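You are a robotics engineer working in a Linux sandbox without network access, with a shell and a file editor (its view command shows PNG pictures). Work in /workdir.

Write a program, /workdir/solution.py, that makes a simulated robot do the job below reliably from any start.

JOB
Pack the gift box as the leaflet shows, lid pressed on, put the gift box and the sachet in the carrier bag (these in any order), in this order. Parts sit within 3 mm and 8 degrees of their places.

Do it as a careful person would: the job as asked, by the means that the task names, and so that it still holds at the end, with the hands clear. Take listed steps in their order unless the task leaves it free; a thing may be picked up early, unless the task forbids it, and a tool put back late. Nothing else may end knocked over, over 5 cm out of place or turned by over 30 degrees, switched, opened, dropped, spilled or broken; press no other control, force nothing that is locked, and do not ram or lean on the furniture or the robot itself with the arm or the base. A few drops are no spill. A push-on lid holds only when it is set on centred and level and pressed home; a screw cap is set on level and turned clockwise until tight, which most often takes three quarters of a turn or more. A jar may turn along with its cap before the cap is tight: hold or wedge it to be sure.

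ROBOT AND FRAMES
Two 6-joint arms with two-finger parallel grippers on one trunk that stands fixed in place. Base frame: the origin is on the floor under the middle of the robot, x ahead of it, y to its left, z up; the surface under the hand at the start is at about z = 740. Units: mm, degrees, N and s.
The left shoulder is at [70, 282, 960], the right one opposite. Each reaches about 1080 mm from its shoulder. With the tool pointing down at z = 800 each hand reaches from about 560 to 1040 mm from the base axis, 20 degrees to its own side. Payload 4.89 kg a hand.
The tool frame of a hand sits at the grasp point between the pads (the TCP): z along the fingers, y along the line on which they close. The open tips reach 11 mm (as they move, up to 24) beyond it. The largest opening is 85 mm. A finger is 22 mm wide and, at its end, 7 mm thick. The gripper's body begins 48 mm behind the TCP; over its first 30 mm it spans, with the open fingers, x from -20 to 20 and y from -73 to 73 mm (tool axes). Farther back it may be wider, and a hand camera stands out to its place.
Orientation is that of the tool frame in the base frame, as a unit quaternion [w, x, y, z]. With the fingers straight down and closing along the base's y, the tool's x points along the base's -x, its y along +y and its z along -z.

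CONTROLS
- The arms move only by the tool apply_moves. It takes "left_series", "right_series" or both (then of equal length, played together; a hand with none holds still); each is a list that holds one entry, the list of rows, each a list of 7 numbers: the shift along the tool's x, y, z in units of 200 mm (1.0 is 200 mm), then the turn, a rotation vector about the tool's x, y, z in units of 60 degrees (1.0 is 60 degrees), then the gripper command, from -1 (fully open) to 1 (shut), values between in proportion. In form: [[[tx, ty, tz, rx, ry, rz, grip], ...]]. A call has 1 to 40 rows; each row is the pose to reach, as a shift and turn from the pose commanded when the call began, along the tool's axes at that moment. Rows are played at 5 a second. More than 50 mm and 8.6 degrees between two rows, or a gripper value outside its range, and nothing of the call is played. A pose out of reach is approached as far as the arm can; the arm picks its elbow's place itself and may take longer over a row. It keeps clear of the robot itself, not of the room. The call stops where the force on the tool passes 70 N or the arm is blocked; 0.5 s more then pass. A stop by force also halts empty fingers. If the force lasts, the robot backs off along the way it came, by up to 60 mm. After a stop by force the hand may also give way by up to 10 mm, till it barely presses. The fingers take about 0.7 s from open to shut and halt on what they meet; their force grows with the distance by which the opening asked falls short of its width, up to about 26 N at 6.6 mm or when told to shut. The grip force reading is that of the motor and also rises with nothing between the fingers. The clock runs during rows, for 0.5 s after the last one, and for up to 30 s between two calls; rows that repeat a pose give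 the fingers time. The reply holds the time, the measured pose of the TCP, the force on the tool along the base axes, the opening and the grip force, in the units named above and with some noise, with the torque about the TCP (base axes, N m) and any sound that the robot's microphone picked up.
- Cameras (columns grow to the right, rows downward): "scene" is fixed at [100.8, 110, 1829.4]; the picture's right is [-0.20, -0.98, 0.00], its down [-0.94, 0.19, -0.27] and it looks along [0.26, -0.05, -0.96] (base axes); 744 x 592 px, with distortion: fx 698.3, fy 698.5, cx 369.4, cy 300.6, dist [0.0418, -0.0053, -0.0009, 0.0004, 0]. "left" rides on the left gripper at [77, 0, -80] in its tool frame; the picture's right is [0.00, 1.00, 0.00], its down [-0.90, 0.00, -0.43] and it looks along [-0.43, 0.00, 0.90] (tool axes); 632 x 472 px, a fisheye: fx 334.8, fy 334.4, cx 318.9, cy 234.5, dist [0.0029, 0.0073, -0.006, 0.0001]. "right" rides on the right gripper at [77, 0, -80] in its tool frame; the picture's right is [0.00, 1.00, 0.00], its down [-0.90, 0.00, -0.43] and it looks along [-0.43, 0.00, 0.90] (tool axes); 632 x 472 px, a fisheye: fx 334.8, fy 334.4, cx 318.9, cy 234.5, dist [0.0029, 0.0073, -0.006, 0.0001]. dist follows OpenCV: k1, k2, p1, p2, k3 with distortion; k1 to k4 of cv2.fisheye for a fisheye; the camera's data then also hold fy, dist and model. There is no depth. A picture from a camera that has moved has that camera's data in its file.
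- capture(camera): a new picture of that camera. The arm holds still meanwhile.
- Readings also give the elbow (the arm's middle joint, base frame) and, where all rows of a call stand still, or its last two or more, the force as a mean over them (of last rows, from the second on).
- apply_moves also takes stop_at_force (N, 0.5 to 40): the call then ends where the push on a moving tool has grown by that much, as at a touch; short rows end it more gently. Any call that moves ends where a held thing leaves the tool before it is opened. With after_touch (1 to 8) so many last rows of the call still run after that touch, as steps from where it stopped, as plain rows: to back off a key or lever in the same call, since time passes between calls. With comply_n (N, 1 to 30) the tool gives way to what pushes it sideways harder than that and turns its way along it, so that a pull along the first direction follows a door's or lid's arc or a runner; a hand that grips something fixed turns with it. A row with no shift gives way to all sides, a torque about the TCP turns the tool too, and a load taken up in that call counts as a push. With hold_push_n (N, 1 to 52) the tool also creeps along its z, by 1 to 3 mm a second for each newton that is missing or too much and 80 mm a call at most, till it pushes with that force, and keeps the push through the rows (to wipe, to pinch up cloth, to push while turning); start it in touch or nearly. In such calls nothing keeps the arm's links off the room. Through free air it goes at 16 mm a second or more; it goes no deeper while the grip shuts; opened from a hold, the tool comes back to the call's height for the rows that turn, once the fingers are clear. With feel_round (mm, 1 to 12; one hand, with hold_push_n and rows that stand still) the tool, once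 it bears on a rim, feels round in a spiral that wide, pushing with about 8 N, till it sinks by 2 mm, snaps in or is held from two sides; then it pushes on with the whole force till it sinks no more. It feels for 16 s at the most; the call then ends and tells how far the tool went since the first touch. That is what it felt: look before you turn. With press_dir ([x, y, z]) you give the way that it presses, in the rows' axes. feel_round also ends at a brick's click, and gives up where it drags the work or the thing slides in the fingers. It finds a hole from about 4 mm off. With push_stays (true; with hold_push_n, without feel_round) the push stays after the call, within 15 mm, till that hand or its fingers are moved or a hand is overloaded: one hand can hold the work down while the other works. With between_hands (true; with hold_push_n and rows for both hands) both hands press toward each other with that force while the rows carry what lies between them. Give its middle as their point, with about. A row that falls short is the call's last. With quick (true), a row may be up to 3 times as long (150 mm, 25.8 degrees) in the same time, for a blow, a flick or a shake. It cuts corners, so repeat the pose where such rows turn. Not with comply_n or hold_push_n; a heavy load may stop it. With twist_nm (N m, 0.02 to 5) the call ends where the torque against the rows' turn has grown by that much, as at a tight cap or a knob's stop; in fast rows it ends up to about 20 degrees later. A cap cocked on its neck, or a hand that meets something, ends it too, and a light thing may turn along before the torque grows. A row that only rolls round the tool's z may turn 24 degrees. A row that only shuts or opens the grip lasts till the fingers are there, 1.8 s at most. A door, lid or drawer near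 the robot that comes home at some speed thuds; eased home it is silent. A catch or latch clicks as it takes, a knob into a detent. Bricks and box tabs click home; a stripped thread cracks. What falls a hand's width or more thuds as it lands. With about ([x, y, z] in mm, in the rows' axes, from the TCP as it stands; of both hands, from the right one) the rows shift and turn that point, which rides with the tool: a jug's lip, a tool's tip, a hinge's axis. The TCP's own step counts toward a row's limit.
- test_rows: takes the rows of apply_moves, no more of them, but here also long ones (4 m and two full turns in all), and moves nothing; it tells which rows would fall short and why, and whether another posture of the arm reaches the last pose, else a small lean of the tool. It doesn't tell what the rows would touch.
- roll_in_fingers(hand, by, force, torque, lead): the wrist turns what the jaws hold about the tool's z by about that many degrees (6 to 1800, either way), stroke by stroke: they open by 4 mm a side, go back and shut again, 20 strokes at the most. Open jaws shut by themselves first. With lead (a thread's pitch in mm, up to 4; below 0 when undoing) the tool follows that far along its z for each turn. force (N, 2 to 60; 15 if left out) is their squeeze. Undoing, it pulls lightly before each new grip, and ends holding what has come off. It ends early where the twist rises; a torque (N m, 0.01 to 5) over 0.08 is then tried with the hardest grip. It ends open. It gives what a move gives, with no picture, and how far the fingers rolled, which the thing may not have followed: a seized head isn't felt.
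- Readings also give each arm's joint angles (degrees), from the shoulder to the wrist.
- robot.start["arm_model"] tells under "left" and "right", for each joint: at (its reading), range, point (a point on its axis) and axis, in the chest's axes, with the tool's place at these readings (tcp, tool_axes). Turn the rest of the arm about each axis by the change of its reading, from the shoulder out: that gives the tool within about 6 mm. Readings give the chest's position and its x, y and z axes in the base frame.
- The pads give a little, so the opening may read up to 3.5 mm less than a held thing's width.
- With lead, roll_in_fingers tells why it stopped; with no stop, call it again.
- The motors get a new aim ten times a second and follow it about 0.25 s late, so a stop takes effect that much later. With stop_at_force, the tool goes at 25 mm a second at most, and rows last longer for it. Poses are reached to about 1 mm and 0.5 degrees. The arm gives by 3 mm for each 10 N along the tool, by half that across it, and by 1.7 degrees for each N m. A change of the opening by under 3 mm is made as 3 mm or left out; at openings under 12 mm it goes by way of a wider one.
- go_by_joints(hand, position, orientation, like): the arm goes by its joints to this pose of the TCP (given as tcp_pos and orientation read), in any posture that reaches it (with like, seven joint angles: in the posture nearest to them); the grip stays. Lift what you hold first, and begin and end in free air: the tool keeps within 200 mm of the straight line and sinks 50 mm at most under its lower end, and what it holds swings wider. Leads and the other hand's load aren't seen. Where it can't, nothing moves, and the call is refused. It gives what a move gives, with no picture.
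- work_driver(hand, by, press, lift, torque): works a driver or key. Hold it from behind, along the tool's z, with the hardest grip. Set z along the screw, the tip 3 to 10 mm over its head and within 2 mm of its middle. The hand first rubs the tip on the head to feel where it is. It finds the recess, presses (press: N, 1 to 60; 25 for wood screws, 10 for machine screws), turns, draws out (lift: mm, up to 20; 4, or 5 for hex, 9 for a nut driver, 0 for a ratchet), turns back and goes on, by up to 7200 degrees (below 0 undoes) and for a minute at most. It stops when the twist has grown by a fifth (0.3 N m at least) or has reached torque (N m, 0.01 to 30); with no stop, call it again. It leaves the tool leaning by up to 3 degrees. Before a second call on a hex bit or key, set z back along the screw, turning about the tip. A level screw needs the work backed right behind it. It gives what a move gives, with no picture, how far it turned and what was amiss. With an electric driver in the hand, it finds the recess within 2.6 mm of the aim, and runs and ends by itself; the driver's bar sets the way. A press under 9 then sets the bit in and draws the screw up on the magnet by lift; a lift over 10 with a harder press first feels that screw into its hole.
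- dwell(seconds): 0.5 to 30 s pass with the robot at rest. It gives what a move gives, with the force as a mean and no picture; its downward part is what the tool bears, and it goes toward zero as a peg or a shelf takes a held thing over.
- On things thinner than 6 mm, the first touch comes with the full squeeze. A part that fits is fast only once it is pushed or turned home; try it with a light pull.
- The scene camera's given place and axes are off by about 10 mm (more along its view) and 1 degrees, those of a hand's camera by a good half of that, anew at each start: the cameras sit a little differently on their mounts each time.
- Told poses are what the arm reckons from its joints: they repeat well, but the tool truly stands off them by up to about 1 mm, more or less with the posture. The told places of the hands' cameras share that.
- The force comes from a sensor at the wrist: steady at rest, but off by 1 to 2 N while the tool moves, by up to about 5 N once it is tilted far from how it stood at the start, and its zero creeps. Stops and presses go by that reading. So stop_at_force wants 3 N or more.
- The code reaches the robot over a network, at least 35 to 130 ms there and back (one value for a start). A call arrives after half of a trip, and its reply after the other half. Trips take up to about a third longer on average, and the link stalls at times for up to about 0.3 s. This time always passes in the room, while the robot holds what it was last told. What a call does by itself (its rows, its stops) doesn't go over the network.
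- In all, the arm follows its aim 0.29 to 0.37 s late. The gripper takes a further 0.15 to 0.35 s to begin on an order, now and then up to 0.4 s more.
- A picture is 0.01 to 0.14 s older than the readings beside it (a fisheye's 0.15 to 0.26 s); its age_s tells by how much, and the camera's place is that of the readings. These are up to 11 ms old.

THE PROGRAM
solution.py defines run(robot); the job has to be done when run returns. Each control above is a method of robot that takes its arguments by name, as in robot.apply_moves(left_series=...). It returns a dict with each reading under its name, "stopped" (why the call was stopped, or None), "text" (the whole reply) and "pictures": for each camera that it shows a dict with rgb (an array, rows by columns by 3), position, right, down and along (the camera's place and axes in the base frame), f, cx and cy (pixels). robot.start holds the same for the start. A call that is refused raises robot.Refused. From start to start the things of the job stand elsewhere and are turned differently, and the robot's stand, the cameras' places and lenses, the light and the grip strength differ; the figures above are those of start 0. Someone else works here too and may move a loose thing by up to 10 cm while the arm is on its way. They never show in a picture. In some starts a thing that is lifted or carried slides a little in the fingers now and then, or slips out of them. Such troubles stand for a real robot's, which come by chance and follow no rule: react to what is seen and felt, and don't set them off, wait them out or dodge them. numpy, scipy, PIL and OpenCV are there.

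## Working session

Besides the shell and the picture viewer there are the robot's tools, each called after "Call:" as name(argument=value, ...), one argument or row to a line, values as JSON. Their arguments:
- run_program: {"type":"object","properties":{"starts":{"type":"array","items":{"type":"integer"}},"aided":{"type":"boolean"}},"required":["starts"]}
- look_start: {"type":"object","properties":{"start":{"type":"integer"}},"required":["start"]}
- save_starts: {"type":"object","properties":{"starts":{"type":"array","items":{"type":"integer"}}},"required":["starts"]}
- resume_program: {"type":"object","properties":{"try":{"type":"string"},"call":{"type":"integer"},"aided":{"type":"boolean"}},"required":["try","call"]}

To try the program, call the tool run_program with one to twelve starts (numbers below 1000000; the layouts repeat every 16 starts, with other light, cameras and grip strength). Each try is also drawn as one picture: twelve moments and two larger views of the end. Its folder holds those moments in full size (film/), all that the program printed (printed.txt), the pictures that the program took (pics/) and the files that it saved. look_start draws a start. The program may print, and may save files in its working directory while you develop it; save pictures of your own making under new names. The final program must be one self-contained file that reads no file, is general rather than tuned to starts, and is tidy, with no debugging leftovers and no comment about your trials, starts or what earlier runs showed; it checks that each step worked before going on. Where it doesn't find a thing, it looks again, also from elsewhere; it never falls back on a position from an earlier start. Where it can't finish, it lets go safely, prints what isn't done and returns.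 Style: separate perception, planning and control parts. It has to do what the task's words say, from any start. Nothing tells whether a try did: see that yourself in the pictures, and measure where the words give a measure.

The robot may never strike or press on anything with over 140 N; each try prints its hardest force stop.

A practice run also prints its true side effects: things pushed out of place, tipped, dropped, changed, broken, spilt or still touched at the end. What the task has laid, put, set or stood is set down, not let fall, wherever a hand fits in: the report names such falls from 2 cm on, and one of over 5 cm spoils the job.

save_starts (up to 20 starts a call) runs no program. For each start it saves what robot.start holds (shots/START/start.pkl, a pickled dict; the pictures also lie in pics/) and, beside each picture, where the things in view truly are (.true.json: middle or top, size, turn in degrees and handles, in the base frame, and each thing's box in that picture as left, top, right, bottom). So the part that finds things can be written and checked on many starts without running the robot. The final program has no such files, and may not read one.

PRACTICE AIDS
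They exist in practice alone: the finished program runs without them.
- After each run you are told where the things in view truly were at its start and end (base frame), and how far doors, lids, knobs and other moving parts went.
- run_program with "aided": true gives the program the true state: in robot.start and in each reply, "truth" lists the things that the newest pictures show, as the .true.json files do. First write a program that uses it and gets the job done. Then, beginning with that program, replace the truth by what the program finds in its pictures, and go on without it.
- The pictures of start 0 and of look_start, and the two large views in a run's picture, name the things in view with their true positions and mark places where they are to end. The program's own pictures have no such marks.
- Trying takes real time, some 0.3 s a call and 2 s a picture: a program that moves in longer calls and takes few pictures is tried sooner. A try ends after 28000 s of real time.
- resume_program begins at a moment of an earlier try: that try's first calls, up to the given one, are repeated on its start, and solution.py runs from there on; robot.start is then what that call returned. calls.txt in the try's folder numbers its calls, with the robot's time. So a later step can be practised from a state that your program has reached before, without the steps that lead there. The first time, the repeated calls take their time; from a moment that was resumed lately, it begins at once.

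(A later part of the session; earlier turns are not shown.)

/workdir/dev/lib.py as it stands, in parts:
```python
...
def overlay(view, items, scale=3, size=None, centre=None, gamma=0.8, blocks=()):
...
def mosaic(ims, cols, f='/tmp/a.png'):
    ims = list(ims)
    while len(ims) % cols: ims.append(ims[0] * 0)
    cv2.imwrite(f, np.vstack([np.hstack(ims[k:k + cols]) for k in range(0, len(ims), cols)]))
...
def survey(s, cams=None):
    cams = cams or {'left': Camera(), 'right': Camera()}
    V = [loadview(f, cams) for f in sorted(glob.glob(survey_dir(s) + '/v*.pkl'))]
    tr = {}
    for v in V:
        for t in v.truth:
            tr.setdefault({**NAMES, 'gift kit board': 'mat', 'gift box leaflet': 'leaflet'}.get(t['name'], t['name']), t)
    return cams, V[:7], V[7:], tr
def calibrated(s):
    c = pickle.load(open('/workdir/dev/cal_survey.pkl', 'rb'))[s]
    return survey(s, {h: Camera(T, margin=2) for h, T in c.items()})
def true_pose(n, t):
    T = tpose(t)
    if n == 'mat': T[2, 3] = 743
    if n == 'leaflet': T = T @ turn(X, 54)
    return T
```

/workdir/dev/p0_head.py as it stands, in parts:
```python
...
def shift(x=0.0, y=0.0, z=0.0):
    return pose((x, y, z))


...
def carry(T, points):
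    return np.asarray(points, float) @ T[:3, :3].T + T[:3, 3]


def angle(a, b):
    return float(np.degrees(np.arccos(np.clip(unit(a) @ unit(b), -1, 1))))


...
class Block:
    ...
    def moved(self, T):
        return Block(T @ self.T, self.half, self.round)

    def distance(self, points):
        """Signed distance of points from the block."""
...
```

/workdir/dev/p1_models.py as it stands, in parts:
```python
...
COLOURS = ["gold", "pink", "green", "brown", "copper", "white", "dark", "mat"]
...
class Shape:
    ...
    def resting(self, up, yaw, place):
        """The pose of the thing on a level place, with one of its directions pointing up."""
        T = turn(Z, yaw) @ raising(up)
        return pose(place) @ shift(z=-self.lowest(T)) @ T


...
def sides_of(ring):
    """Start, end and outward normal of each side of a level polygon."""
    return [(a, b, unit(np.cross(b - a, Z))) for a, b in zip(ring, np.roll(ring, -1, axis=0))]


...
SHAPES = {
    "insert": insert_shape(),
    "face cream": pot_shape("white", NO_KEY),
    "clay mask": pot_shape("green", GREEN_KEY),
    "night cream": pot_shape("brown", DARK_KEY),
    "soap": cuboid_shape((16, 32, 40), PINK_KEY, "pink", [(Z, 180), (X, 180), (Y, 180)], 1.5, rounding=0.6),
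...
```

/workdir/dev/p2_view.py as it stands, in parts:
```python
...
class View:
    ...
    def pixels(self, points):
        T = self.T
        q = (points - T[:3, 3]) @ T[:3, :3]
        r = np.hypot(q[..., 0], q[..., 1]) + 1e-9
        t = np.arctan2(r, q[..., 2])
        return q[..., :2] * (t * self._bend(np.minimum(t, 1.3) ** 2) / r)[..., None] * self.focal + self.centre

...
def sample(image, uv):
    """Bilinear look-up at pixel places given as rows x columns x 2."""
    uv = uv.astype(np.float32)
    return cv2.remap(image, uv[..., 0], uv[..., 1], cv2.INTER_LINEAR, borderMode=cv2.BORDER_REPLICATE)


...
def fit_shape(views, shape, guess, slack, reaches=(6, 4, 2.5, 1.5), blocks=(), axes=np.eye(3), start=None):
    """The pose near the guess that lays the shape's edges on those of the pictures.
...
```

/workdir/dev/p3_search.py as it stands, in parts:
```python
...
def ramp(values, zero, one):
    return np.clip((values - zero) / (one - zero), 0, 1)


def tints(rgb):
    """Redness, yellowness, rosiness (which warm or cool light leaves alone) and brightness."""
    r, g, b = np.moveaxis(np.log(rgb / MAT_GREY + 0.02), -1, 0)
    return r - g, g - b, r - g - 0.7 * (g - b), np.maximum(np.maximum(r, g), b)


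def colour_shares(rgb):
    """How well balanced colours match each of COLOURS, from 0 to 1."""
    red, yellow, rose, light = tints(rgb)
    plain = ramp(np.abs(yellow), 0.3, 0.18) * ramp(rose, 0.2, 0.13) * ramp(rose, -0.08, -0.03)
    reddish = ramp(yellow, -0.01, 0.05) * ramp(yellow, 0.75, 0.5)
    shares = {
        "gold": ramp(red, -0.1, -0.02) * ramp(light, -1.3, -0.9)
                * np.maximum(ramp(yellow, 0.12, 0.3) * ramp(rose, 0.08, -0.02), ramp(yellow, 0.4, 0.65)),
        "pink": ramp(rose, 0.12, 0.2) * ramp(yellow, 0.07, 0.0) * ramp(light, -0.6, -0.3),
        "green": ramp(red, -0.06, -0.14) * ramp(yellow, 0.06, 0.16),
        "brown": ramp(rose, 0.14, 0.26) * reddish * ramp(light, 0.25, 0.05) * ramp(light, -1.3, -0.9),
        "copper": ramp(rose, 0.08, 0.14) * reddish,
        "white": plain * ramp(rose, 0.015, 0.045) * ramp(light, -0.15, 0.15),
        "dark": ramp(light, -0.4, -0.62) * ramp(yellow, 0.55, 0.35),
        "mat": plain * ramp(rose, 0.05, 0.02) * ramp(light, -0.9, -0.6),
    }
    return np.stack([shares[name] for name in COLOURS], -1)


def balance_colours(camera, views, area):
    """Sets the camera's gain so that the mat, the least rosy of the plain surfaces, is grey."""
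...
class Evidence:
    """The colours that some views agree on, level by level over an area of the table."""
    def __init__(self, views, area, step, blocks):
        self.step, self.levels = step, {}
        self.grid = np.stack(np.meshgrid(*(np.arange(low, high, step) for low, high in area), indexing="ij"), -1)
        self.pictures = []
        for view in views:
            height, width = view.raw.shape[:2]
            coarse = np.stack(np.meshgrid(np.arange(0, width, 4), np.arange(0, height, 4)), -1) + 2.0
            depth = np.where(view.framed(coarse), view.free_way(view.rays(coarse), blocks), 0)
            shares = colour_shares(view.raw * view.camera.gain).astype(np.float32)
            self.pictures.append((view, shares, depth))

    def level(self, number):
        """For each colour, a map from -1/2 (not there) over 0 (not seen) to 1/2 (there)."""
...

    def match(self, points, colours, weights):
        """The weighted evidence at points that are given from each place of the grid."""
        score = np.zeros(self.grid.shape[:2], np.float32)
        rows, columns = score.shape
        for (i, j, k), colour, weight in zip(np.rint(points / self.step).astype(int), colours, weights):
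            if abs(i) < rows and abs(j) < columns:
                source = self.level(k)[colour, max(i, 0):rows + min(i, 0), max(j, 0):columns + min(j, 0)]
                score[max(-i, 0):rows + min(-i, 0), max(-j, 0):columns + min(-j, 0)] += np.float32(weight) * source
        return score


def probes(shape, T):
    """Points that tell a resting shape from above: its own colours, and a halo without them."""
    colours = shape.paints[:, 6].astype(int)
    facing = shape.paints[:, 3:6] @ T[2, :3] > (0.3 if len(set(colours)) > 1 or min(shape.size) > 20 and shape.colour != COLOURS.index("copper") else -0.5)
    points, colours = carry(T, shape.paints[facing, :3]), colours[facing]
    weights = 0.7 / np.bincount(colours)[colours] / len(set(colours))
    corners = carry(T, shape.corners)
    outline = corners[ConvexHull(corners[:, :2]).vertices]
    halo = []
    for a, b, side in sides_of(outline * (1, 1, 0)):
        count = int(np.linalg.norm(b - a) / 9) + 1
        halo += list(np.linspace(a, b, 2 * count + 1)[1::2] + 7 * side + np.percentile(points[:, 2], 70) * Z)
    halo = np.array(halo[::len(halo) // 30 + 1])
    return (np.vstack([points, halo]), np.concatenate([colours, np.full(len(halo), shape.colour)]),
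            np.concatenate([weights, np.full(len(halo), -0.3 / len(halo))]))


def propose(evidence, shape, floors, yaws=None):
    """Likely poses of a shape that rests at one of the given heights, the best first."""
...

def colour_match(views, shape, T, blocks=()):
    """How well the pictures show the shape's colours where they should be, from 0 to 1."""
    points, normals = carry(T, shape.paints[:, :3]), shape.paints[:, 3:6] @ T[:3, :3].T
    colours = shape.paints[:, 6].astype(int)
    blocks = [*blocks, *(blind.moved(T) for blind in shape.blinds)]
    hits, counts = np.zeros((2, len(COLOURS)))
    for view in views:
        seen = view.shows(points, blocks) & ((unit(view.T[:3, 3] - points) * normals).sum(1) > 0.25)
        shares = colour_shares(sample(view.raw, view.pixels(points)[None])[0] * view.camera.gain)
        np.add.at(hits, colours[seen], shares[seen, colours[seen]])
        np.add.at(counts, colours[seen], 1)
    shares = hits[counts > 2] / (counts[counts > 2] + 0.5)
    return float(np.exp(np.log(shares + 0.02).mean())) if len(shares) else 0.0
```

View /tmp/a.png

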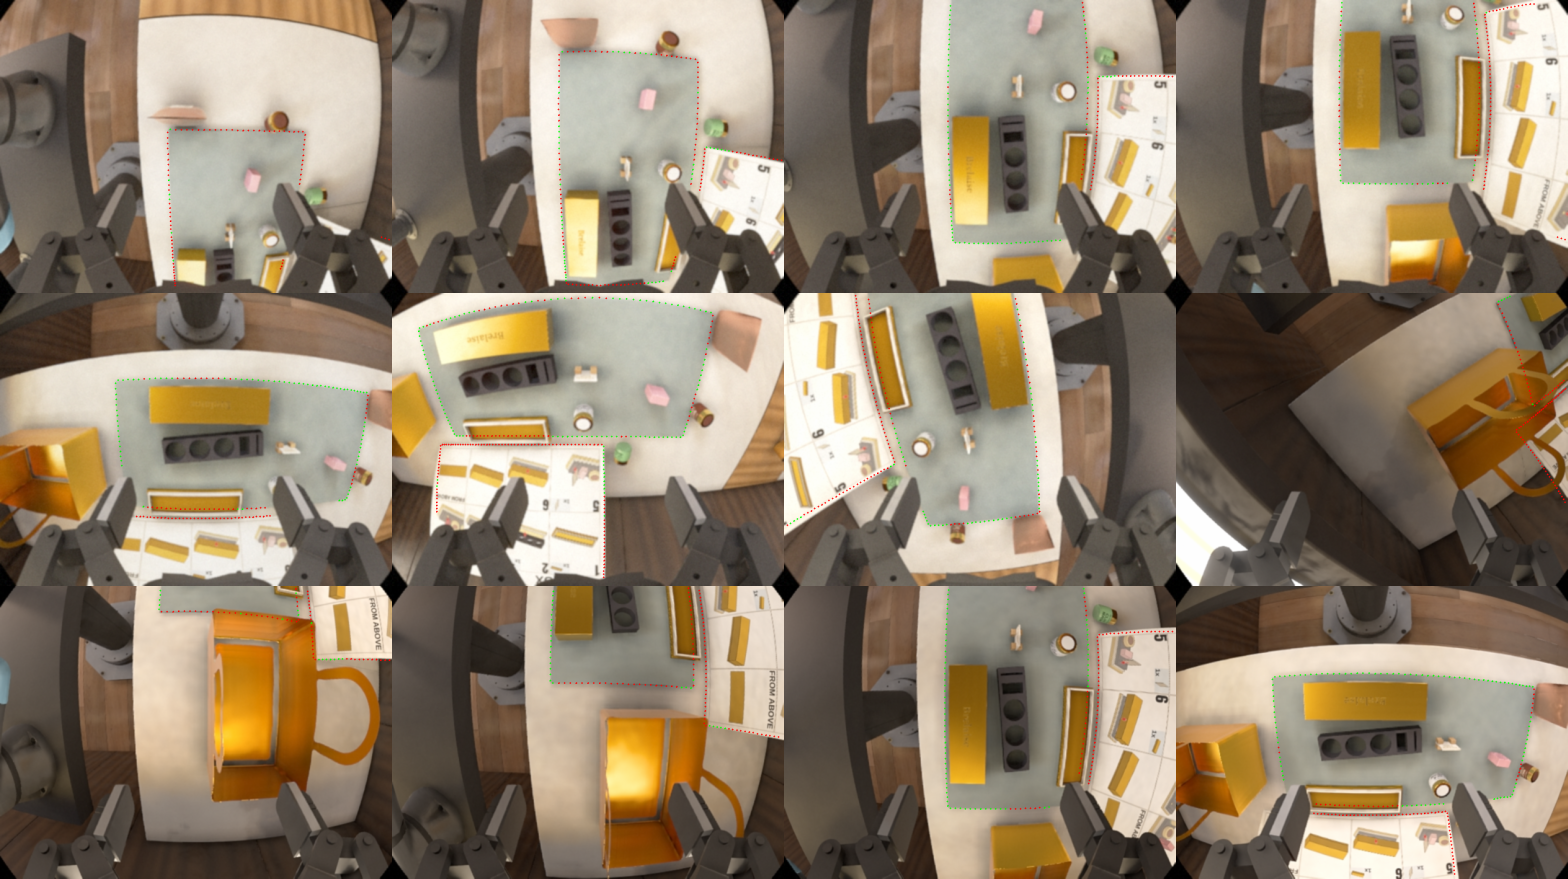

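```bash
cd /workdir && python - <<'E'
import re
p='dev/p3_search.py'; s=open(p).read()
s=s.replace('''    facing = shape.paints[:, 3:6] @ T[2, :3] > (0.3 if len(set(colours)) > 1 or min(shape.size) > 20 and shape.colour != COLOURS.index("copper") else -0.5)
''','''    facing = shape.paints[:, 3:6] @ T[2, :3] > 0.1
''')
s=s.replace('''"white": plain * ramp(rose, 0.015, 0.045) * ramp(light, -0.15, 0.15),''','''"white": plain * np.maximum(ramp(rose, 0.015, 0.045) * ramp(light, -0.15, 0.15), ramp(light, 0.25, 0.4)),''')
s=s.replace('''"mat": plain * ramp(rose, 0.05, 0.02) * ramp(light, -0.9, -0.6),''','''"mat": plain * ramp(rose, 0.05, 0.02) * ramp(light, -0.9, -0.6) * ramp(light, 0.45, 0.3),''')
open(p,'w').write(s)
E
cat > /tmp/t3.py <<'E'
exec(open('/workdir/dev/lib.py').read())
def err(n,T,t):
    P=true_pose(n,t); d=np.linalg.norm(T[:3,3]-P[:3,3])
    return d
for s in eval(sys.argv[1]):
    cams,VL,VR,tr=survey(s)
    t0=time.time()
    balance_colours(cams['left'],VL[:4],[(250,600),(-100,350)])
    o=[]
    for n in ['mat','leaflet']:
        sh=SHAPES[n]
        V=VL[:4] if n=='mat' else VL[4:6]
        ev=Evidence(V,[(100,900),(-650,600)],6,[])
        c=propose(ev,sh,[740],(-100,-79) if n=='mat' else (-90,-89))
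        row=[]
        for sc,T in c[:3 if n!='mat' else 1]:
            f=fit_shape(V,sh,T,[15,15,10,3,3,8] if n=='mat' else [20,20,3,0.5,0.5,2],(14,10,6,4,2.5,1.5))
            row.append('%.2f s%.2f c%.2f d%.0f'%(sc,f.support,colour_match(V,sh,f.T),err(n,f.T,tr[n])))
        o.append(n+': '+' / '.join(row))
    print(s,'%.1fs'%(time.time()-t0),' || '.join(o),flush=True)
E
python /tmp/t3.py "range(16,32)"
```

```text
16 0.5s mat: 0.20 s0.56 c0.61 d8 || leaflet: 0.13 s0.36 c0.80 d58 / 0.11 s0.54 c0.83 d30 / 0.08 s0.23 c0.82 d53
17 0.5s mat: 0.27 s0.64 c0.74 d9 || leaflet: 0.09 s0.46 c0.85 d60 / 0.09 s0.40 c0.71 d110 / 0.09 s0.51 c0.85 d85
18 0.5s mat: 0.19 s0.73 c0.72 d19 || leaflet: 0.07 s0.31 c0.81 d71 / 0.07 s0.31 c0.87 d39 / 0.06 s0.26 c0.77 d82
19 0.5s mat: 0.20 s0.50 c0.73 d6 || leaflet: 0.06 s0.16 c0.77 d90 / 0.05 s0.27 c0.11 d449 / 0.05 s0.56 c0.59 d7
20 0.5s mat: 0.27 s0.74 c0.79 d10 || leaflet: 0.08 s0.54 c0.80 d36 / 0.08 s0.39 c0.73 d113 / 0.08 s0.56 c0.86 d44
21 0.5s mat: 0.26 s0.49 c0.77 d8 || leaflet: 0.09 s0.34 c0.87 d65 / 0.08 s0.30 c0.86 d93 / 0.07 s0.33 c0.69 d166
22 0.5s mat: 0.23 s0.76 c0.67 d3 || leaflet: 0.09 s0.61 c0.86 d47 / 0.09 s0.47 c0.83 d66 / 0.09 s0.37 c0.65 d111
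23 0.5s mat: 0.23 s0.59 c0.71 d9 || leaflet: 0.10 s0.38 c0.79 d68 / 0.10 s0.36 c0.72 d73 / 0.08 s0.60 c0.89 d34
24 0.5s mat: 0.22 s0.77 c0.62 d11 || leaflet: 0.09 s0.38 c0.84 d49 / 0.09 s0.69 c0.88 d33 / 0.06 s0.44 c0.87 d107
25 0.5s mat: 0.26 s0.56 c0.71 d7 || leaflet: 0.09 s0.40 c0.88 d24 / 0.08 s0.22 c0.70 d199 / 0.08 s0.25 c0.88 d155
26 0.5s mat: 0.26 s0.49 c0.67 d10 || leaflet: 0.10 s0.39 c0.80 d62 / 0.08 s0.23 c0.52 d134 / 0.06 s0.43 c0.37 d353
27 0.5s mat: 0.29 s0.59 c0.80 d7 || leaflet: 0.10 s0.53 c0.77 d26 / 0.09 s0.48 c0.91 d21 / 0.08 s0.39 c0.66 d108
28 0.5s mat: 0.26 s0.54 c0.80 d4 || leaflet: 0.10 s0.30 c0.56 d83 / 0.08 s0.56 c0.90 d37 / 0.08 s0.49 c0.83 d127
29 0.5s mat: 0.25 s0.56 c0.78 d7 || leaflet: 0.08 s0.60 c0.72 d26 / 0.08 s0.60 c0.74 d107 / 0.07 s0.60 c0.74 d107
30 0.5s mat: 0.24 s0.64 c0.77 d9 || leaflet: 0.07 s0.38 c0.71 d67 / 0.07 s0.34 c0.60 d139 / 0.06 s0.52 c0.36 d516
31 0.5s mat: 0.23 s0.67 c0.64 d4 || leaflet: 0.07 s0.33 c0.84 d115 / 0.06 s0.32 c0.65 d41 / 0.06 s0.17 c0.69 d158
```

```bash
cd /workdir && cat > /tmp/t5.py <<'E'
exec(open('/workdir/dev/lib.py').read())
for s in range(16,32):
    cams,VL,VR,tr=calibrated(s)
    m=tr['mat']['centre']
    print(s%16,[(k,[int(t['centre'][0]-m[0]),int(t['centre'][1]-m[1]),int(t['centre'][2])],[int(x) for x in t.get('size',[])]) for k,t in tr.items() if k not in SHAPES])
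E
python /tmp/t5.py; cat > /tmp/t3.py <<'E'
exec(open('/workdir/dev/lib.py').read())
def err(n,T,t):
    P=true_pose(n,t); d=np.linalg.norm(T[:3,3]-P[:3,3])
    return d
for s in eval(sys.argv[1]):
    cams,VL,VR,tr=survey(s)
    t0=time.time()
    balance_colours(cams['left'],VL[:4],[(250,600),(-100,350)])
    o=[]
    V=VL[:4]; m=tr['mat']['centre']
    ev=Evidence(V,[(m[0]-220,m[0]+220),(m[1]-360,m[1]+360)],4,[])
    for n in ['box','insert','lid']:
        sh=SHAPES[n]
        c=propose(ev,sh,[746])
        row=[]
        for sc,T in c[:3]:
            f=fit_shape(V,sh,T,[10,10,10,3,3,8],(8,6,4,2.5,1.5))
            row.append('%.2f s%.2f c%.2f d%.0f'%(sc,f.support,colour_match(V,sh,f.T),err(n,f.T,tr[n])))
        o.append(n+': '+' / '.join(row))
    print(s,'%.1fs'%(time.time()-t0),' || '.join(o),flush=True)
E
python /tmp/t3.py "range(16,32)"
```

```text
0 [('red tape gun', [30, 605, 769], [307, 125, 58])]
1 [('red tape gun', [34, 586, 769], [307, 125, 58])]
2 [('red tape gun', [24, 619, 769], [307, 125, 58])]
3 [('red tape gun', [29, 610, 769], [307, 125, 58]), ('white carton right bottom flap', [-72, 841, 744], [])]
4 [('red tape gun', [23, 635, 769], [307, 125, 58])]
5 [('red tape gun', [43, 627, 769], [307, 125, 58])]
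6 [('red tape gun', [27, 632, 769], [307, 125, 58])]
7 [('red tape gun', [23, 627, 769], [307, 125, 58])]
8 [('red tape gun', [31, 643, 769], [307, 125, 58])]
9 [('red tape gun', [31, 624, 769], [307, 125, 58])]
10 [('red tape gun', [26, 626, 769], [307, 125, 58])]
11 [('red tape gun', [24, 619, 769], [307, 125, 58])]
12 [('red tape gun', [34, 619, 769], [307, 125, 58])]
13 [('red tape gun', [24, 619, 769], [307, 125, 58])]
14 [('red tape gun', [26, 632, 769], [307, 125, 58])]
15 [('red tape gun', [24, 619, 769], [307, 125, 58])]
16 1.0s box: 0.33 s0.70 c0.95 d9 / 0.16 s0.26 c0.61 d262 / 0.15 s0.18 c0.60 d213 || insert: 0.37 s0.72 c0.94 d9 / 0.37 s0.46 c0.84 d11 / 0.32 s0.26 c0.91 d10 || lid: 0.37 s0.67 c1.01 d8 / 0.29 s0.36 c0.63 d197 / 0.27 s0.39 c0.93 d18
17 1.0s box: 0.34 s0.85 c0.99 d6 / 0.18 s0.10 c0.68 d235 / 0.14 s0.09 c0.57 d225 || insert: 0.39 s0.96 c1.02 d7 / 0.38 s0.56 c1.02 d8 / 0.31 s0.45 c0.95 d18 || lid: 0.41 s0.83 c1.01 d9 / 0.34 s0.30 c0.53 d178 / 0.31 s0.43 c0.98 d15
18 1.0s box: 0.26 s0.96 c1.00 d18 / 0.15 s0.13 c0.32 d447 / 0.15 s0.11 c0.31 d445 || insert: 0.36 s0.47 c0.93 d8 / 0.35 s0.80 c1.00 d15 / 0.30 s0.52 c0.98 d15 || lid: 0.40 s0.93 c1.00 d17 / 0.32 s0.47 c0.92 d15 / 0.25 s0.38 c0.44 d181
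19 0.9s box: 0.22 s0.95 c1.00 d3 / 0.20 s0.57 c0.74 d43 / 0.18 s0.44 c0.62 d65 || insert: 0.37 s0.84 c1.01 d8 / 0.37 s0.57 c0.86 d5 / 0.31 s0.48 c0.85 d23 || lid: 0.40 s0.87 c1.02 d6 / 0.29 s0.41 c0.90 d8 / 0.20 s0.46 c0.49 d191
20 0.9s box: 0.30 s0.67 c0.99 d9 / 0.16 s0.35 c0.34 d354 / 0.16 s0.37 c0.29 d325 || insert: 0.37 s0.84 c0.99 d12 / 0.37 s0.47 c0.99 d12 / 0.30 s0.42 c0.83 d23 || lid: 0.37 s0.57 c1.00 d14 / 0.29 s0.30 c0.91 d9 / 0.24 s0.23 c0.33 d197
21 0.9s box: 0.32 s0.83 c0.93 d9 / 0.13 s0.16 c0.24 d382 / 0.13 s0.07 c0.14 d210 || insert: 0.38 s0.57 c0.96 d10 / 0.38 s0.86 c1.02 d7 / 0.36 s0.25 c0.79 d420 || lid: 0.26 s0.79 c0.99 d8 / 0.25 s0.46 c0.64 d33 / 0.22 s0.39 c0.78 d24
22 1.0s box: 0.31 s0.78 c0.99 d3 / 0.18 s0.06 c0.61 d188 / 0.16 s0.07 c0.64 d184 || insert: 0.42 s0.61 c0.94 d9 / 0.41 s0.92 c1.00 d4 / 0.31 s0.45 c0.95 d15 || lid: 0.31 s0.88 c0.86 d3 / 0.28 s0.35 c0.30 d134 / 0.27 s0.36 c0.31 d134
23 1.0s box: 0.37 s0.79 c0.95 d8 / 0.19 s0.08 c0.72 d210 / 0.17 s0.08 c0.60 d220 || insert: 0.32 s0.57 c0.94 d12 / 0.32 s0.87 c1.02 d8 / 0.26 s0.46 c0.89 d29 || lid: 0.38 s0.77 c1.01 d9 / 0.31 s0.33 c0.43 d175 / 0.31 s0.37 c0.44 d164
24 1.0s box: 0.34 s0.88 c1.01 d10 / 0.16 s0.07 c0.67 d198 / 0.16 s0.07 c0.66 d192 || insert: 0.43 s0.92 c1.00 d10 / 0.43 s0.62 c0.96 d6 / 0.31 s0.27 c0.93 d18 || lid: 0.42 s0.94 c0.99 d11 / 0.35 s0.47 c0.33 d154 / 0.30 s0.44 c0.94 d11
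25 1.0s box: 0.33 s0.82 c1.01 d7 / 0.15 s0.15 c0.43 d310 / 0.14 s0.08 c0.35 d244 || insert: 0.34 s0.21 c0.59 d475 / 0.34 s0.26 c0.60 d338 / 0.34 s0.25 c0.60 d324 || lid: 0.31 s0.83 c1.02 d6 / 0.27 s0.61 c0.96 d22 / 0.26 s0.11 c0.47 d25
26 1.0s box: 0.37 s0.82 c1.01 d8 / 0.16 s0.08 c0.66 d207 / 0.15 s0.07 c0.64 d210 || insert: 0.33 s0.30 c0.95 d8 / 0.33 s0.59 c1.01 d10 / 0.30 s0.29 c0.97 d13 || lid: 0.35 s0.56 c0.95 d11 / 0.30 s0.33 c0.43 d184 / 0.28 s0.35 c0.91 d8
27 0.9s box: 0.36 s0.89 c0.98 d9 / 0.19 s0.19 c0.92 d137 / 0.16 s0.15 c0.81 d122 || insert: 0.41 s0.62 c0.96 d7 / 0.41 s0.90 c1.02 d8 / 0.32 s0.24 c0.93 d9 || lid: 0.26 s0.47 c1.01 d18 / 0.26 s0.89 c1.02 d9 / 0.25 s0.41 c0.59 d214
28 0.9s box: 0.25 s0.76 c0.83 d3 / 0.16 s0.24 c0.63 d213 / 0.16 s0.24 c0.62 d214 || insert: 0.41 s0.82 c1.01 d2 / 0.41 s0.53 c0.90 d6 / 0.31 s0.39 c0.89 d11 || lid: 0.41 s0.83 c1.01 d4 / 0.30 s0.58 c0.98 d4 / 0.23 s0.34 c0.29 d158
29 0.9s box: 0.19 s0.78 c0.49 d6 / 0.14 s0.20 c0.61 d244 / 0.14 s0.07 c0.61 d220 || insert: 0.43 s0.90 c1.02 d7 / 0.43 s0.61 c0.98 d10 / 0.32 s0.40 c0.95 d14 || lid: 0.29 s0.88 c0.87 d7 / 0.27 s0.48 c0.62 d178 / 0.25 s0.39 c0.82 d9
30 0.9s box: 0.29 s0.97 c1.01 d8 / 0.20 s0.10 c0.70 d215 / 0.15 s0.09 c0.59 d218 || insert: 0.38 s0.62 c0.96 d13 / 0.38 s0.93 c1.01 d8 / 0.31 s0.54 c0.94 d14 || lid: 0.30 s0.38 c0.41 d180 / 0.22 s0.45 c0.46 d186 / 0.22 s0.41 c0.52 d174
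31 0.9s box: 0.35 s0.68 c0.98 d3 / 0.22 s0.15 c0.82 d190 / 0.17 s0.04 c0.65 d184 || insert: 0.36 s0.41 c0.97 d7 / 0.36 s0.70 c1.01 d3 / 0.30 s0.33 c0.93 d12 || lid: 0.36 s0.75 c0.95 d3 / 0.28 s0.39 c0.93 d10 / 0.26 s0.33 c0.30 d135
```

```bash
cd /workdir && cat > /tmp/t4.py <<'E'
exec(open('/workdir/dev/lib.py').read())
ims=[]
for s,n in ((30,'lid'),(29,'box'),(27,'lid')):
    cams,VL,VR,tr=calibrated(s)
    balance_colours(cams['left'],VL[:4],[(250,600),(-100,350)])
    for v in VL[1:6]:
        ims.append(overlay(v,[(SHAPES[n],true_pose(n,tr[n]))],1.4,(300,280),gamma=1))
    v=VL[3]; T=true_pose(n,tr[n]); P=carry(T,SHAPES[n].paints[SHAPES[n].paints[:,5]>0.9,:3])[::9]
    print(cams['left'].gain, sample(v.raw,v.pixels(P)[None])[0].astype(int).tolist())
mosaic(ims,5)
E
python /tmp/t4.py
```

```text
[0.96 0.97 1.11] [[143, 93, 15], [153, 102, 14], [164, 107, 13], [174, 115, 15], [205, 141, 19], [208, 143, 19], [237, 187, 68], [238, 189, 70], [245, 215, 128], [247, 218, 135]]
[0.78 0.79 0.89] [[250, 239, 207], [242, 237, 214], [236, 214, 171], [241, 231, 201], [246, 243, 220], [200, 115, 4], [204, 119, 5], [218, 132, 6]]
[0.97 0.97 1.09] [[183, 138, 43], [207, 139, 13], [141, 101, 17], [168, 111, 12], [129, 93, 18], [163, 112, 20], [124, 89, 18], [150, 101, 15], [127, 94, 21], [169, 116, 22]]
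```

View /tmp/a.png

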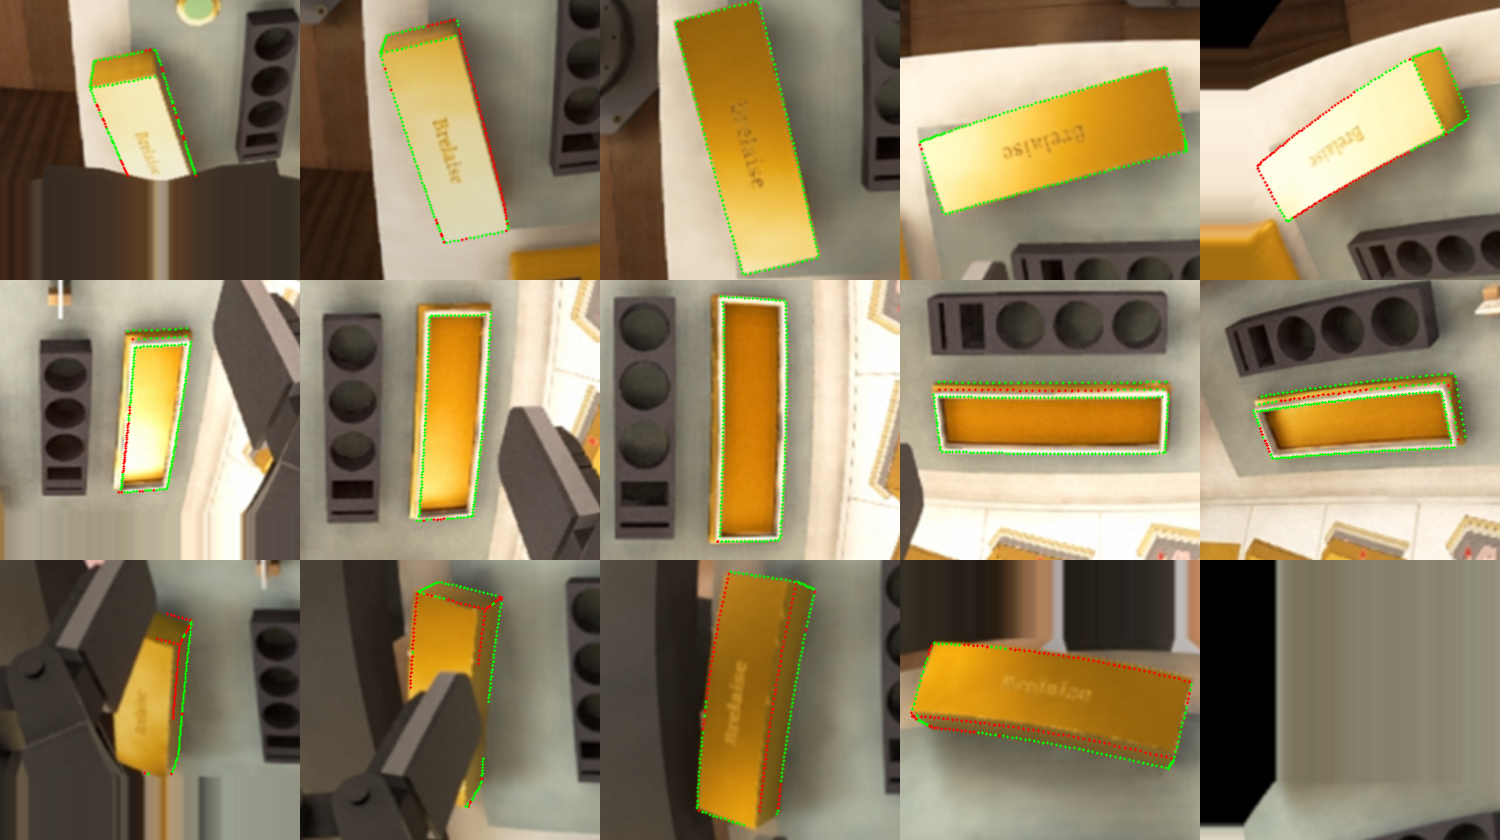

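```bash
cd /workdir && python - <<'E'
p='dev/p3_search.py'; s=open(p).read()
s=s.replace('''def colour_shares(rgb):
    """How well balanced colours match each of COLOURS, from 0 to 1."""
    red, yellow, rose, light = tints(rgb)
''','''def colour_shares(rgb, gain):
    """How well a camera's colours match each of COLOURS, from 0 to 1."""
    red, yellow, rose, light = tints(rgb * gain)
    glare = ramp(rgb[..., 1], 205, 230)
''')
s=s.replace('''        "gold": ramp(red, -0.1, -0.02) * ramp(light, -1.3, -0.9)
                * np.maximum(ramp(yellow, 0.12, 0.3) * ramp(rose, 0.08, -0.02), ramp(yellow, 0.4, 0.65)),
''','''        "gold": np.maximum(golden * ramp(red, -0.1, -0.02) * ramp(light, -1.3, -0.9), glare / 2),
''')
s=s.replace('''    shares = {
''','''    golden = np.maximum(ramp(yellow, 0.12, 0.3) * ramp(rose, 0.08, -0.02), ramp(yellow, 0.4, 0.65))
    shares = {
''')
s=s.replace('''np.maximum(ramp(rose, 0.015, 0.045) * ramp(light, -0.15, 0.15), ramp(light, 0.25, 0.4)),''','''np.maximum(ramp(rose, 0.015, 0.045) * ramp(light, -0.15, 0.15), glare),''')
s=s.replace(''' * ramp(light, -0.9, -0.6) * ramp(light, 0.45, 0.3),''',''' * ramp(light, -0.9, -0.6) * (1 - glare),''')
s=s.replace("colour_shares(view.raw * view.camera.gain)","colour_shares(view.raw, view.camera.gain)")
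s=s.replace("colour_shares(sample(view.raw, view.pixels(points)[None])[0] * view.camera.gain)","colour_shares(sample(view.raw, view.pixels(points)[None])[0], view.camera.gain)")
open(p,'w').write(s)
E
cat > /tmp/t3.py <<'E'
exec(open('/workdir/dev/lib.py').read())
def err(n,T,t):
    P=true_pose(n,t); d=np.linalg.norm(T[:3,3]-P[:3,3])
    return d
names=sys.argv[2].split(',')
for s in eval(sys.argv[1]):
    cams,VL,VR,tr=calibrated(s)
    t0=time.time()
    balance_colours(cams['left'],VL[:4],[(250,600),(-100,350)])
    o=[]
    V=VL; m=tr['mat']['centre']
    known=[b.moved(true_pose(n,tr[n])) for n in ('leaflet','box','insert','lid') for b in SHAPES[n].solids]
    ev=Evidence(V,[(m[0]-190,m[0]+300),(m[1]-300,m[1]+400)],3,known)
    for n in names:
        sh=SHAPES[n]
        c=[(sc,T) for sc,T in propose(ev,sh,[743]) if min(b.distance(T[:3,3]) for b in known)>0]
        rows=[]
        for sc,T in c[:6]:
            f=fit_shape(V,sh,T,[5,5,3,10,10,10],(6,4,3,2,1.5),known)
            cm=colour_match(V,sh,f.T,known); d=err(n,f.T,tr[n]); dt=angle(f.T[:3,2],Z)-tr[n]['tilt']
            rows.append((f.support*cm,d,dt,'%.2f s%.2f c%.2f d%.1f t%.0f'%(sc,f.support,cm,d,dt)))
        rows.sort(reverse=True)
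        bad=[r for r in rows[1:] if r[1]>12 or abs(r[2])>30]
        o.append(n[:4]+': '+rows[0][3]+(' / '+bad[0][3] if bad else ''))
    print(s,'%.0fs'%(time.time()-t0),' || '.join(o),flush=True)
E
python /tmp/t3.py "range(16,32)" "face cream,clay mask,night cream"
```

```text
16 1s face: 0.24 s0.75 c0.84 d3.2 t2 / 0.31 s0.13 c0.99 d372.1 t178 || clay: 0.30 s0.70 c0.88 d3.0 t0 / 0.12 s0.59 c0.09 d2.1 t177 || nigh: 0.31 s0.67 c0.85 d3.1 t0 / 0.29 s0.21 c0.24 d317.1 t178
17 1s face: 0.34 s0.80 c0.96 d1.1 t1 / 0.31 s0.23 c0.45 d150.4 t178 || clay: 0.37 s0.78 c0.95 d1.2 t0 / 0.10 s0.63 c0.11 d0.9 t180 || nigh: 0.36 s0.78 c0.90 d0.6 t0 / 0.29 s0.21 c0.36 d160.3 t179
18 1s face: 0.29 s0.33 c0.50 d351.3 t151 / 0.31 s0.26 c0.51 d255.6 t148 || clay: 0.40 s0.73 c0.96 d0.5 t-0 / 0.09 s0.40 c0.11 d5.8 t159 || nigh: 0.38 s0.66 c0.83 d1.2 t1 / 0.15 s0.31 c0.41 d7.4 t97
19 1s face: 0.20 s0.74 c0.90 d0.9 t1 / 0.29 s0.25 c0.72 d36.6 t168 || clay: 0.37 s0.81 c0.99 d0.9 t1 / 0.15 s0.41 c0.47 d9.5 t92 || nigh: 0.40 s0.66 c0.92 d0.6 t1 / 0.13 s0.52 c0.09 d0.8 t179
20 1s face: 0.24 s0.24 c0.91 d288.3 t74 / 0.24 s0.22 c0.76 d500.4 t74 || clay: 0.38 s0.77 c1.01 d0.6 t1 / 0.15 s0.36 c0.46 d9.6 t103 || nigh: 0.38 s0.66 c0.90 d0.2 t1 / 0.17 s0.31 c0.46 d11.1 t102
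21 1s face: 0.34 s0.34 c0.65 d281.9 t161 / 0.12 s0.23 c0.48 d121.7 t4 || clay: 0.34 s0.75 c0.95 d1.9 t0 / 0.14 s0.32 c0.38 d5.0 t94 || nigh: 0.38 s0.76 c0.86 d0.7 t1 / 0.13 s0.62 c0.09 d1.3 t179
22 1s face: 0.26 s0.32 c0.70 d507.2 t74 / 0.21 s0.15 c0.71 d471.9 t75 || clay: 0.35 s0.74 c0.94 d1.3 t0 / 0.12 s0.55 c0.10 d0.9 t178 || nigh: 0.37 s0.74 c0.83 d1.3 t0 / 0.16 s0.34 c0.37 d6.2 t99
23 1s face: 0.17 s0.78 c0.82 d0.7 t1 / 0.32 s0.40 c0.62 d367.0 t160 || clay: 0.23 s0.83 c0.85 d0.8 t-0 / 0.15 s0.22 c0.14 d297.5 t65 || nigh: 0.29 s0.72 c0.79 d1.0 t1 / 0.18 s0.19 c0.09 d579.4 t90
24 1s face: 0.33 s0.82 c0.95 d1.4 t1 / 0.32 s0.36 c0.76 d112.9 t175 || clay: 0.34 s0.82 c0.98 d0.7 t-0 / 0.08 s0.28 c0.22 d13.5 t159 || nigh: 0.24 s0.77 c0.80 d1.1 t-0 / 0.09 s0.67 c0.10 d3.8 t160
25 1s face: 0.28 s0.78 c0.87 d0.4 t1 / 0.27 s0.33 c0.30 d218.4 t171 || clay: 0.41 s0.76 c0.95 d0.6 t0 / 0.14 s0.62 c0.17 d0.6 t179 || nigh: 0.30 s0.67 c0.81 d1.3 t1 / 0.13 s0.68 c0.14 d328.8 t0
26 1s face: 0.22 s0.77 c0.65 d1.1 t0 / 0.32 s0.25 c0.37 d325.1 t177 || clay: 0.26 s0.82 c0.86 d1.4 t2 / 0.13 s0.46 c0.38 d10.0 t-78 || nigh: 0.23 s0.64 c0.74 d2.6 t-5 / 0.15 s0.40 c0.47 d13.6 t74
27 1s face: 0.16 s0.77 c0.86 d1.4 t2 / 0.22 s0.36 c0.50 d212.0 t83 || clay: 0.27 s0.77 c0.90 d2.5 t-1 / 0.17 s0.26 c0.45 d15.9 t73 || nigh: 0.30 s0.76 c0.69 d0.6 t1 / 0.18 s0.37 c0.10 d8.7 t82
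28 1s face: 0.23 s0.25 c0.91 d146.0 t74 / 0.24 s0.23 c0.89 d145.1 t74 || clay: 0.35 s0.78 c1.00 d2.4 t1 / 0.14 s0.37 c0.43 d8.6 t102 || nigh: 0.32 s0.76 c0.86 d1.4 t-0 / 0.09 s0.26 c0.02 d351.1 t163
29 1s face: 0.23 s0.22 c0.86 d138.1 t78 / 0.23 s0.28 c0.61 d107.3 t83 || clay: 0.38 s0.77 c0.99 d0.8 t0 / 0.15 s0.35 c0.41 d6.9 t92 || nigh: 0.33 s0.80 c0.86 d0.6 t0 / 0.14 s0.34 c0.44 d9.4 t97
30 1s face: 0.32 s0.83 c0.96 d0.7 t0 / 0.23 s0.26 c0.68 d436.9 t93 || clay: 0.35 s0.77 c0.95 d0.4 t0 / 0.19 s0.23 c0.12 d332.2 t95 || nigh: 0.38 s0.71 c0.90 d0.4 t1 / 0.16 s0.43 c0.42 d6.8 t95
31 1s face: 0.25 s0.80 c0.80 d0.5 t0 / 0.28 s0.31 c0.71 d387.0 t162 || clay: 0.19 s0.79 c0.81 d0.9 t-2 / 0.22 s0.35 c0.59 d18.7 t59 || nigh: 0.29 s0.77 c0.82 d0.7 t-1 / 0.15 s0.28 c0.46 d9.5 t78
```

```bash
cd /workdir && python /tmp/t3.py "range(16,32)" "soap,tag,sachet"
```

```text
Traceback (most recent call last):
  File "/tmp/t3.py", line 16, in <module>
    c=[(sc,T) for sc,T in propose(ev,sh,[743]) if min(b.distance(T[:3,3]) for b in known)>0]
                          ~~~~~~~^^^^^^^^^^^^^
  File "sol", line 764, in propose
  File "sol", line 752, in probes
IndexError: index -1 is out of bounds for axis 0 with size 0
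```

```bash
cd /workdir && python - <<'E'
p='dev/p3_search.py'; s=open(p).read()
a=s.index('    def match(self'); b=s.index('def colour_match')
s=s[:a]+'''    def match(self, points, weights, colour):
        """The mean evidence of a colour at points that are given from each place of the grid."""
        score = np.zeros(self.grid.shape[:2], np.float32)
        rows, columns = score.shape
        for (i, j, k), weight in zip(np.rint(points / self.step).astype(int), weights / weights.sum()):
            if abs(i) < rows and abs(j) < columns:
                source = self.level(k)[colour, max(i, 0):rows + min(i, 0), max(j, 0):columns + min(j, 0)]
                score[max(-i, 0):rows + min(-i, 0), max(-j, 0):columns + min(-j, 0)] += np.float32(weight) * source
        return score

    def score(self, shape, T):
        """A map of how well a shape fits: all its colours are there, and one of them ends around it."""
        points, colours = carry(T, shape.paints[:, :3]), shape.paints[:, 6].astype(int)
        weights = 0.15 + shape.paints[:, 3:6] @ T[2, :3]
        corners, halo = carry(T, shape.corners), []
        for a, b, side in sides_of(corners[ConvexHull(corners[:, :2]).vertices] * (1, 1, 0)):
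            halo += list(np.linspace(a, b, 2 * int(np.linalg.norm(b - a) / 9) + 3)[1::2] + 7 * side)
        halo = np.array(halo[::len(halo) // 24 + 1]) + np.percentile(points[weights > 0, 2], 70) * Z
        groups = [(weights > 0) & (colours == colour) for colour in set(colours[weights > 0])]
        inside = [self.match(points[group], weights[group], colours[group][0]) for group in groups]
        around = [self.match(halo, np.ones(len(halo)), colours[group][0]) for group in groups]
        return 0.35 * (np.min(inside, axis=0) + np.mean(inside, axis=0)) - 0.3 * np.min(around, axis=0)


def propose(evidence, shape, floor, yaws=None):
    """Likely poses of a shape that rests at the given height, with their scores."""
    found = []
    yaw_step = min(20.0, np.degrees(3 * evidence.step / shape.size.max()))
    for up, period in shape.rests:
        for start in range(0, max(period, 1), 180):
            poses = [shape.resting(up, start + yaw, (0, 0, floor))
                     for yaw in yaws or np.arange(0, np.clip(period, 1, 180), yaw_step)]
            scores = np.array([evidence.score(shape, T) for T in poses])
            best = scores.max(axis=0)
            peaks = np.argwhere((best == ndimage.maximum_filter(best, 9)) & (best > 0.02))
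            for i, j in sorted(peaks, key=lambda peak: -best[tuple(peak)])[:4]:
                found.append((float(best[i, j]), shift(*evidence.grid[i, j]) @ poses[scores[:, i, j].argmax()]))
    return sorted(found, key=lambda item: -item[0])


'''+s[b:]
open(p,'w').write(s)
E
sed -i 's/propose(ev,sh,\[743\])/propose(ev,sh,743)/' /tmp/t3.py
(python /tmp/t3.py "range(16,32)" "face cream,night cream" > /tmp/o1 &  python /tmp/t3.py "range(16,32)" "soap,tag,sachet" > /tmp/o2; wait); cat /tmp/o1 /tmp/o2
```

```text
16 2s face: 0.21 s0.54 c0.70 d2.9 t5 / 0.19 s0.33 c0.65 d216.8 t87 || nigh: 0.25 s0.67 c0.85 d3.1 t0 / 0.08 s0.00 c0.00 d306.8 t90
17 2s face: 0.30 s0.80 c0.96 d1.1 t1 / 0.16 s0.24 c0.69 d277.1 t88 || nigh: 0.29 s0.78 c0.90 d0.6 t0 / 0.14 s0.41 c0.48 d9.0 t88
18 1s face: 0.14 s0.57 c0.69 d4.8 t-11 / 0.19 s0.45 c0.46 d9.9 t64 || nigh: 0.28 s0.66 c0.83 d1.2 t1
19 2s face: 0.17 s0.74 c0.90 d0.9 t1 / 0.11 s0.29 c0.64 d276.8 t2 || nigh: 0.31 s0.66 c0.92 d0.6 t1 / 0.07 s0.29 c0.39 d2.6 t101
20 2s face: 0.20 s0.68 c0.85 d2.4 t-5 / 0.21 s0.24 c0.91 d288.3 t74 || nigh: 0.30 s0.66 c0.90 d0.2 t1 / 0.09 s0.28 c0.42 d5.6 t102
21 2s face: 0.16 s0.78 c0.86 d0.7 t1 / 0.11 s0.29 c0.81 d16.7 t177 || nigh: 0.28 s0.76 c0.86 d0.7 t1 / 0.07 s0.41 c0.37 d6.3 t102
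22 2s face: 0.23 s0.60 c0.88 d4.1 t-7 / 0.27 s0.30 c0.76 d509.4 t75 || nigh: 0.29 s0.74 c0.83 d1.3 t0 / 0.10 s0.35 c0.37 d5.4 t99
23 2s face: 0.18 s0.30 c0.60 d153.1 t92 / 0.19 s0.23 c0.72 d163.4 t91 || nigh: 0.20 s0.72 c0.79 d1.0 t1 / 0.08 s0.35 c0.38 d6.6 t79
24 2s face: 0.26 s0.82 c0.95 d1.4 t1 / 0.22 s0.31 c0.63 d167.2 t83 || nigh: 0.19 s0.77 c0.80 d1.1 t-0 / 0.12 s0.41 c0.46 d4.3 t72
25 2s face: 0.21 s0.78 c0.88 d0.4 t1 / 0.15 s0.25 c0.70 d129.6 t93 || nigh: 0.19 s0.67 c0.81 d1.3 t1 / 0.15 s0.43 c0.42 d1.9 t97
26 2s face: 0.18 s0.33 c0.62 d228.3 t88 / 0.19 s0.22 c0.81 d350.0 t92 || nigh: 0.16 s0.64 c0.74 d2.6 t-5 / 0.12 s0.40 c0.47 d3.7 t74
27 2s face: 0.19 s0.77 c0.87 d1.4 t2 / 0.16 s0.27 c0.70 d259.6 t78 || nigh: 0.22 s0.76 c0.69 d0.6 t1 / 0.07 s0.57 c0.06 d383.1 t-85
28 2s face: 0.26 s0.66 c0.84 d1.2 t-4 / 0.22 s0.39 c0.70 d11.0 t90 || nigh: 0.23 s0.76 c0.86 d1.4 t-0 / 0.10 s0.28 c0.50 d7.8 t76
29 2s face: 0.24 s0.59 c0.85 d2.7 t-5 / 0.22 s0.38 c0.58 d7.7 t78 || nigh: 0.24 s0.80 c0.86 d0.6 t0 / 0.07 s0.35 c0.40 d12.1 t92
30 2s face: 0.28 s0.83 c0.96 d0.7 t0 / 0.24 s0.26 c0.90 d457.7 t89 || nigh: 0.29 s0.71 c0.90 d0.4 t1 / 0.16 s0.43 c0.42 d6.8 t95
31 2s face: 0.21 s0.54 c0.71 d2.2 t6 / 0.20 s0.31 c0.75 d210.8 t80 || nigh: 0.21 s0.77 c0.82 d0.7 t-1 / 0.09 s0.27 c0.35 d4.8 t80
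16 3s soap: 0.32 s0.86 c1.02 d3.0 t2 / 0.27 s0.47 c0.87 d4.4 t90 || tag: 0.31 s0.46 c1.02 d186.7 t90 / 0.31 s0.43 c1.02 d174.7 t96 || sach: 0.29 s0.38 c0.82 d16.4 t7 / 0.28 s0.28 c0.61 d24.3 t-8
17 2s soap: 0.38 s0.85 c0.99 d1.3 t1 / 0.35 s0.51 c0.85 d5.1 t88 || tag: 0.42 s0.82 c0.93 d0.7 t0 / 0.33 s0.32 c1.01 d242.5 t92 || sach: 0.34 s0.46 c0.94 d14.9 t6 / 0.30 s0.36 c0.78 d19.0 t-8
18 2s soap: 0.38 s0.83 c1.02 d1.3 t0 / 0.35 s0.51 c0.94 d4.4 t96 || tag: 0.33 s0.73 c0.89 d0.7 t0 / 0.31 s0.40 c1.01 d333.8 t89 || sach: 0.25 s0.85 c0.95 d1.2 t1 / 0.21 s0.21 c0.70 d46.0 t103
19 2s soap: 0.28 s0.90 c0.93 d0.8 t2 / 0.27 s0.59 c0.89 d5.4 t90 || tag: 0.33 s0.74 c0.89 d2.4 t1 / 0.35 s0.32 c0.99 d254.5 t14 || sach: 0.22 s0.87 c0.88 d1.1 t1 / 0.27 s0.37 c0.73 d52.6 t99
20 2s soap: 0.33 s0.82 c1.02 d1.2 t1 / 0.30 s0.40 c0.83 d3.9 t76 || tag: 0.39 s0.77 c0.92 d1.5 t0 / 0.32 s0.41 c1.02 d337.6 t90 || sach: 0.26 s0.83 c0.83 d1.4 t1 / 0.27 s0.27 c0.82 d49.2 t96
21 2s soap: 0.31 s0.87 c1.02 d2.0 t1 / 0.26 s0.46 c0.93 d4.0 t78 || tag: 0.35 s0.51 c1.02 d148.9 t89 / 0.35 s0.47 c1.02 d139.1 t93 || sach: 0.25 s0.82 c0.86 d2.3 t0 / 0.25 s0.33 c0.81 d51.8 t96
22 2s soap: 0.41 s0.86 c1.01 d1.6 t1 / 0.34 s0.44 c0.88 d1.2 t76 || tag: 0.40 s0.79 c0.93 d1.0 t0 / 0.32 s0.47 c1.01 d354.2 t87 || sach: 0.20 s0.64 c0.74 d1.7 t1 / 0.11 s0.19 c0.46 d52.4 t92
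23 2s soap: 0.36 s0.82 c0.94 d1.3 t1 / 0.33 s0.54 c0.81 d5.1 t92 || tag: 0.38 s0.77 c0.92 d1.2 t1 / 0.31 s0.40 c1.02 d160.9 t96 || sach: 0.26 s0.64 c0.93 d1.8 t1 / 0.16 s0.19 c0.67 d48.0 t90
24 2s soap: 0.25 s0.73 c0.84 d1.6 t1 / 0.26 s0.24 c0.58 d16.3 t97 || tag: 0.40 s0.80 c0.94 d0.9 t1 / 0.34 s0.39 c1.02 d337.5 t93 || sach: 0.25 s0.70 c0.92 d2.0 t1 / 0.14 s0.26 c0.89 d497.9 t19
25 2s soap: 0.19 s0.75 c0.52 d1.3 t-1 / 0.07 s0.50 c0.00 d362.1 t-89 || tag: 0.31 s0.42 c1.00 d351.6 t91 / 0.31 s0.39 c1.01 d164.4 t99 || sach: 0.22 s0.78 c0.86 d2.2 t0 / 0.21 s0.25 c0.72 d58.2 t95
26 2s soap: 0.38 s0.87 c1.02 d0.8 t1 / 0.33 s0.61 c0.93 d7.0 t94 || tag: 0.41 s0.74 c0.93 d1.0 t3 / 0.31 s0.32 c0.99 d227.7 t91 || sach: 0.25 s0.70 c0.99 d0.8 t0 / 0.27 s0.40 c0.88 d47.7 t93
27 2s soap: 0.32 s0.82 c0.69 d1.1 t0 / 0.30 s0.50 c0.61 d4.4 t96 || tag: 0.31 s0.37 c1.02 d349.2 t90 / 0.30 s0.30 c1.02 d337.1 t90 || sach: 0.22 s0.79 c0.71 d1.1 t0 / 0.14 s0.24 c0.58 d52.9 t95
28 2s soap: 0.38 s0.82 c1.01 d1.7 t2 / 0.34 s0.56 c0.95 d4.1 t94 || tag: 0.39 s0.79 c0.93 d2.4 t0 / 0.34 s0.55 c1.01 d310.8 t85 || sach: 0.22 s0.65 c0.85 d1.8 t1 / 0.16 s0.21 c0.99 d424.9 t18
29 2s soap: 0.25 s0.78 c0.96 d0.9 t2 / 0.27 s0.37 c0.73 d10.6 t98 || tag: 0.35 s0.81 c0.93 d0.7 t1 / 0.31 s0.44 c1.02 d166.1 t94 || sach: 0.29 s0.83 c0.81 d0.7 t1 / 0.21 s0.24 c0.67 d51.5 t91
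30 2s soap: 0.40 s0.78 c0.99 d0.9 t-0 / 0.26 s0.26 c0.93 d14.5 t-81 || tag: 0.36 s0.76 c0.91 d1.3 t0 / 0.32 s0.42 c0.99 d163.2 t95 || sach: 0.25 s0.80 c0.95 d0.9 t0 / 0.26 s0.31 c0.81 d51.1 t96
31 2s soap: 0.23 s0.81 c0.86 d1.2 t1 / 0.21 s0.51 c0.81 d6.1 t92 || tag: 0.40 s0.79 c0.94 d0.7 t2 / 0.31 s0.36 c1.02 d347.5 t89 || sach: 0.25 s0.83 c0.82 d1.7 t1 / 0.13 s0.38 c0.95 d352.4 t30
```

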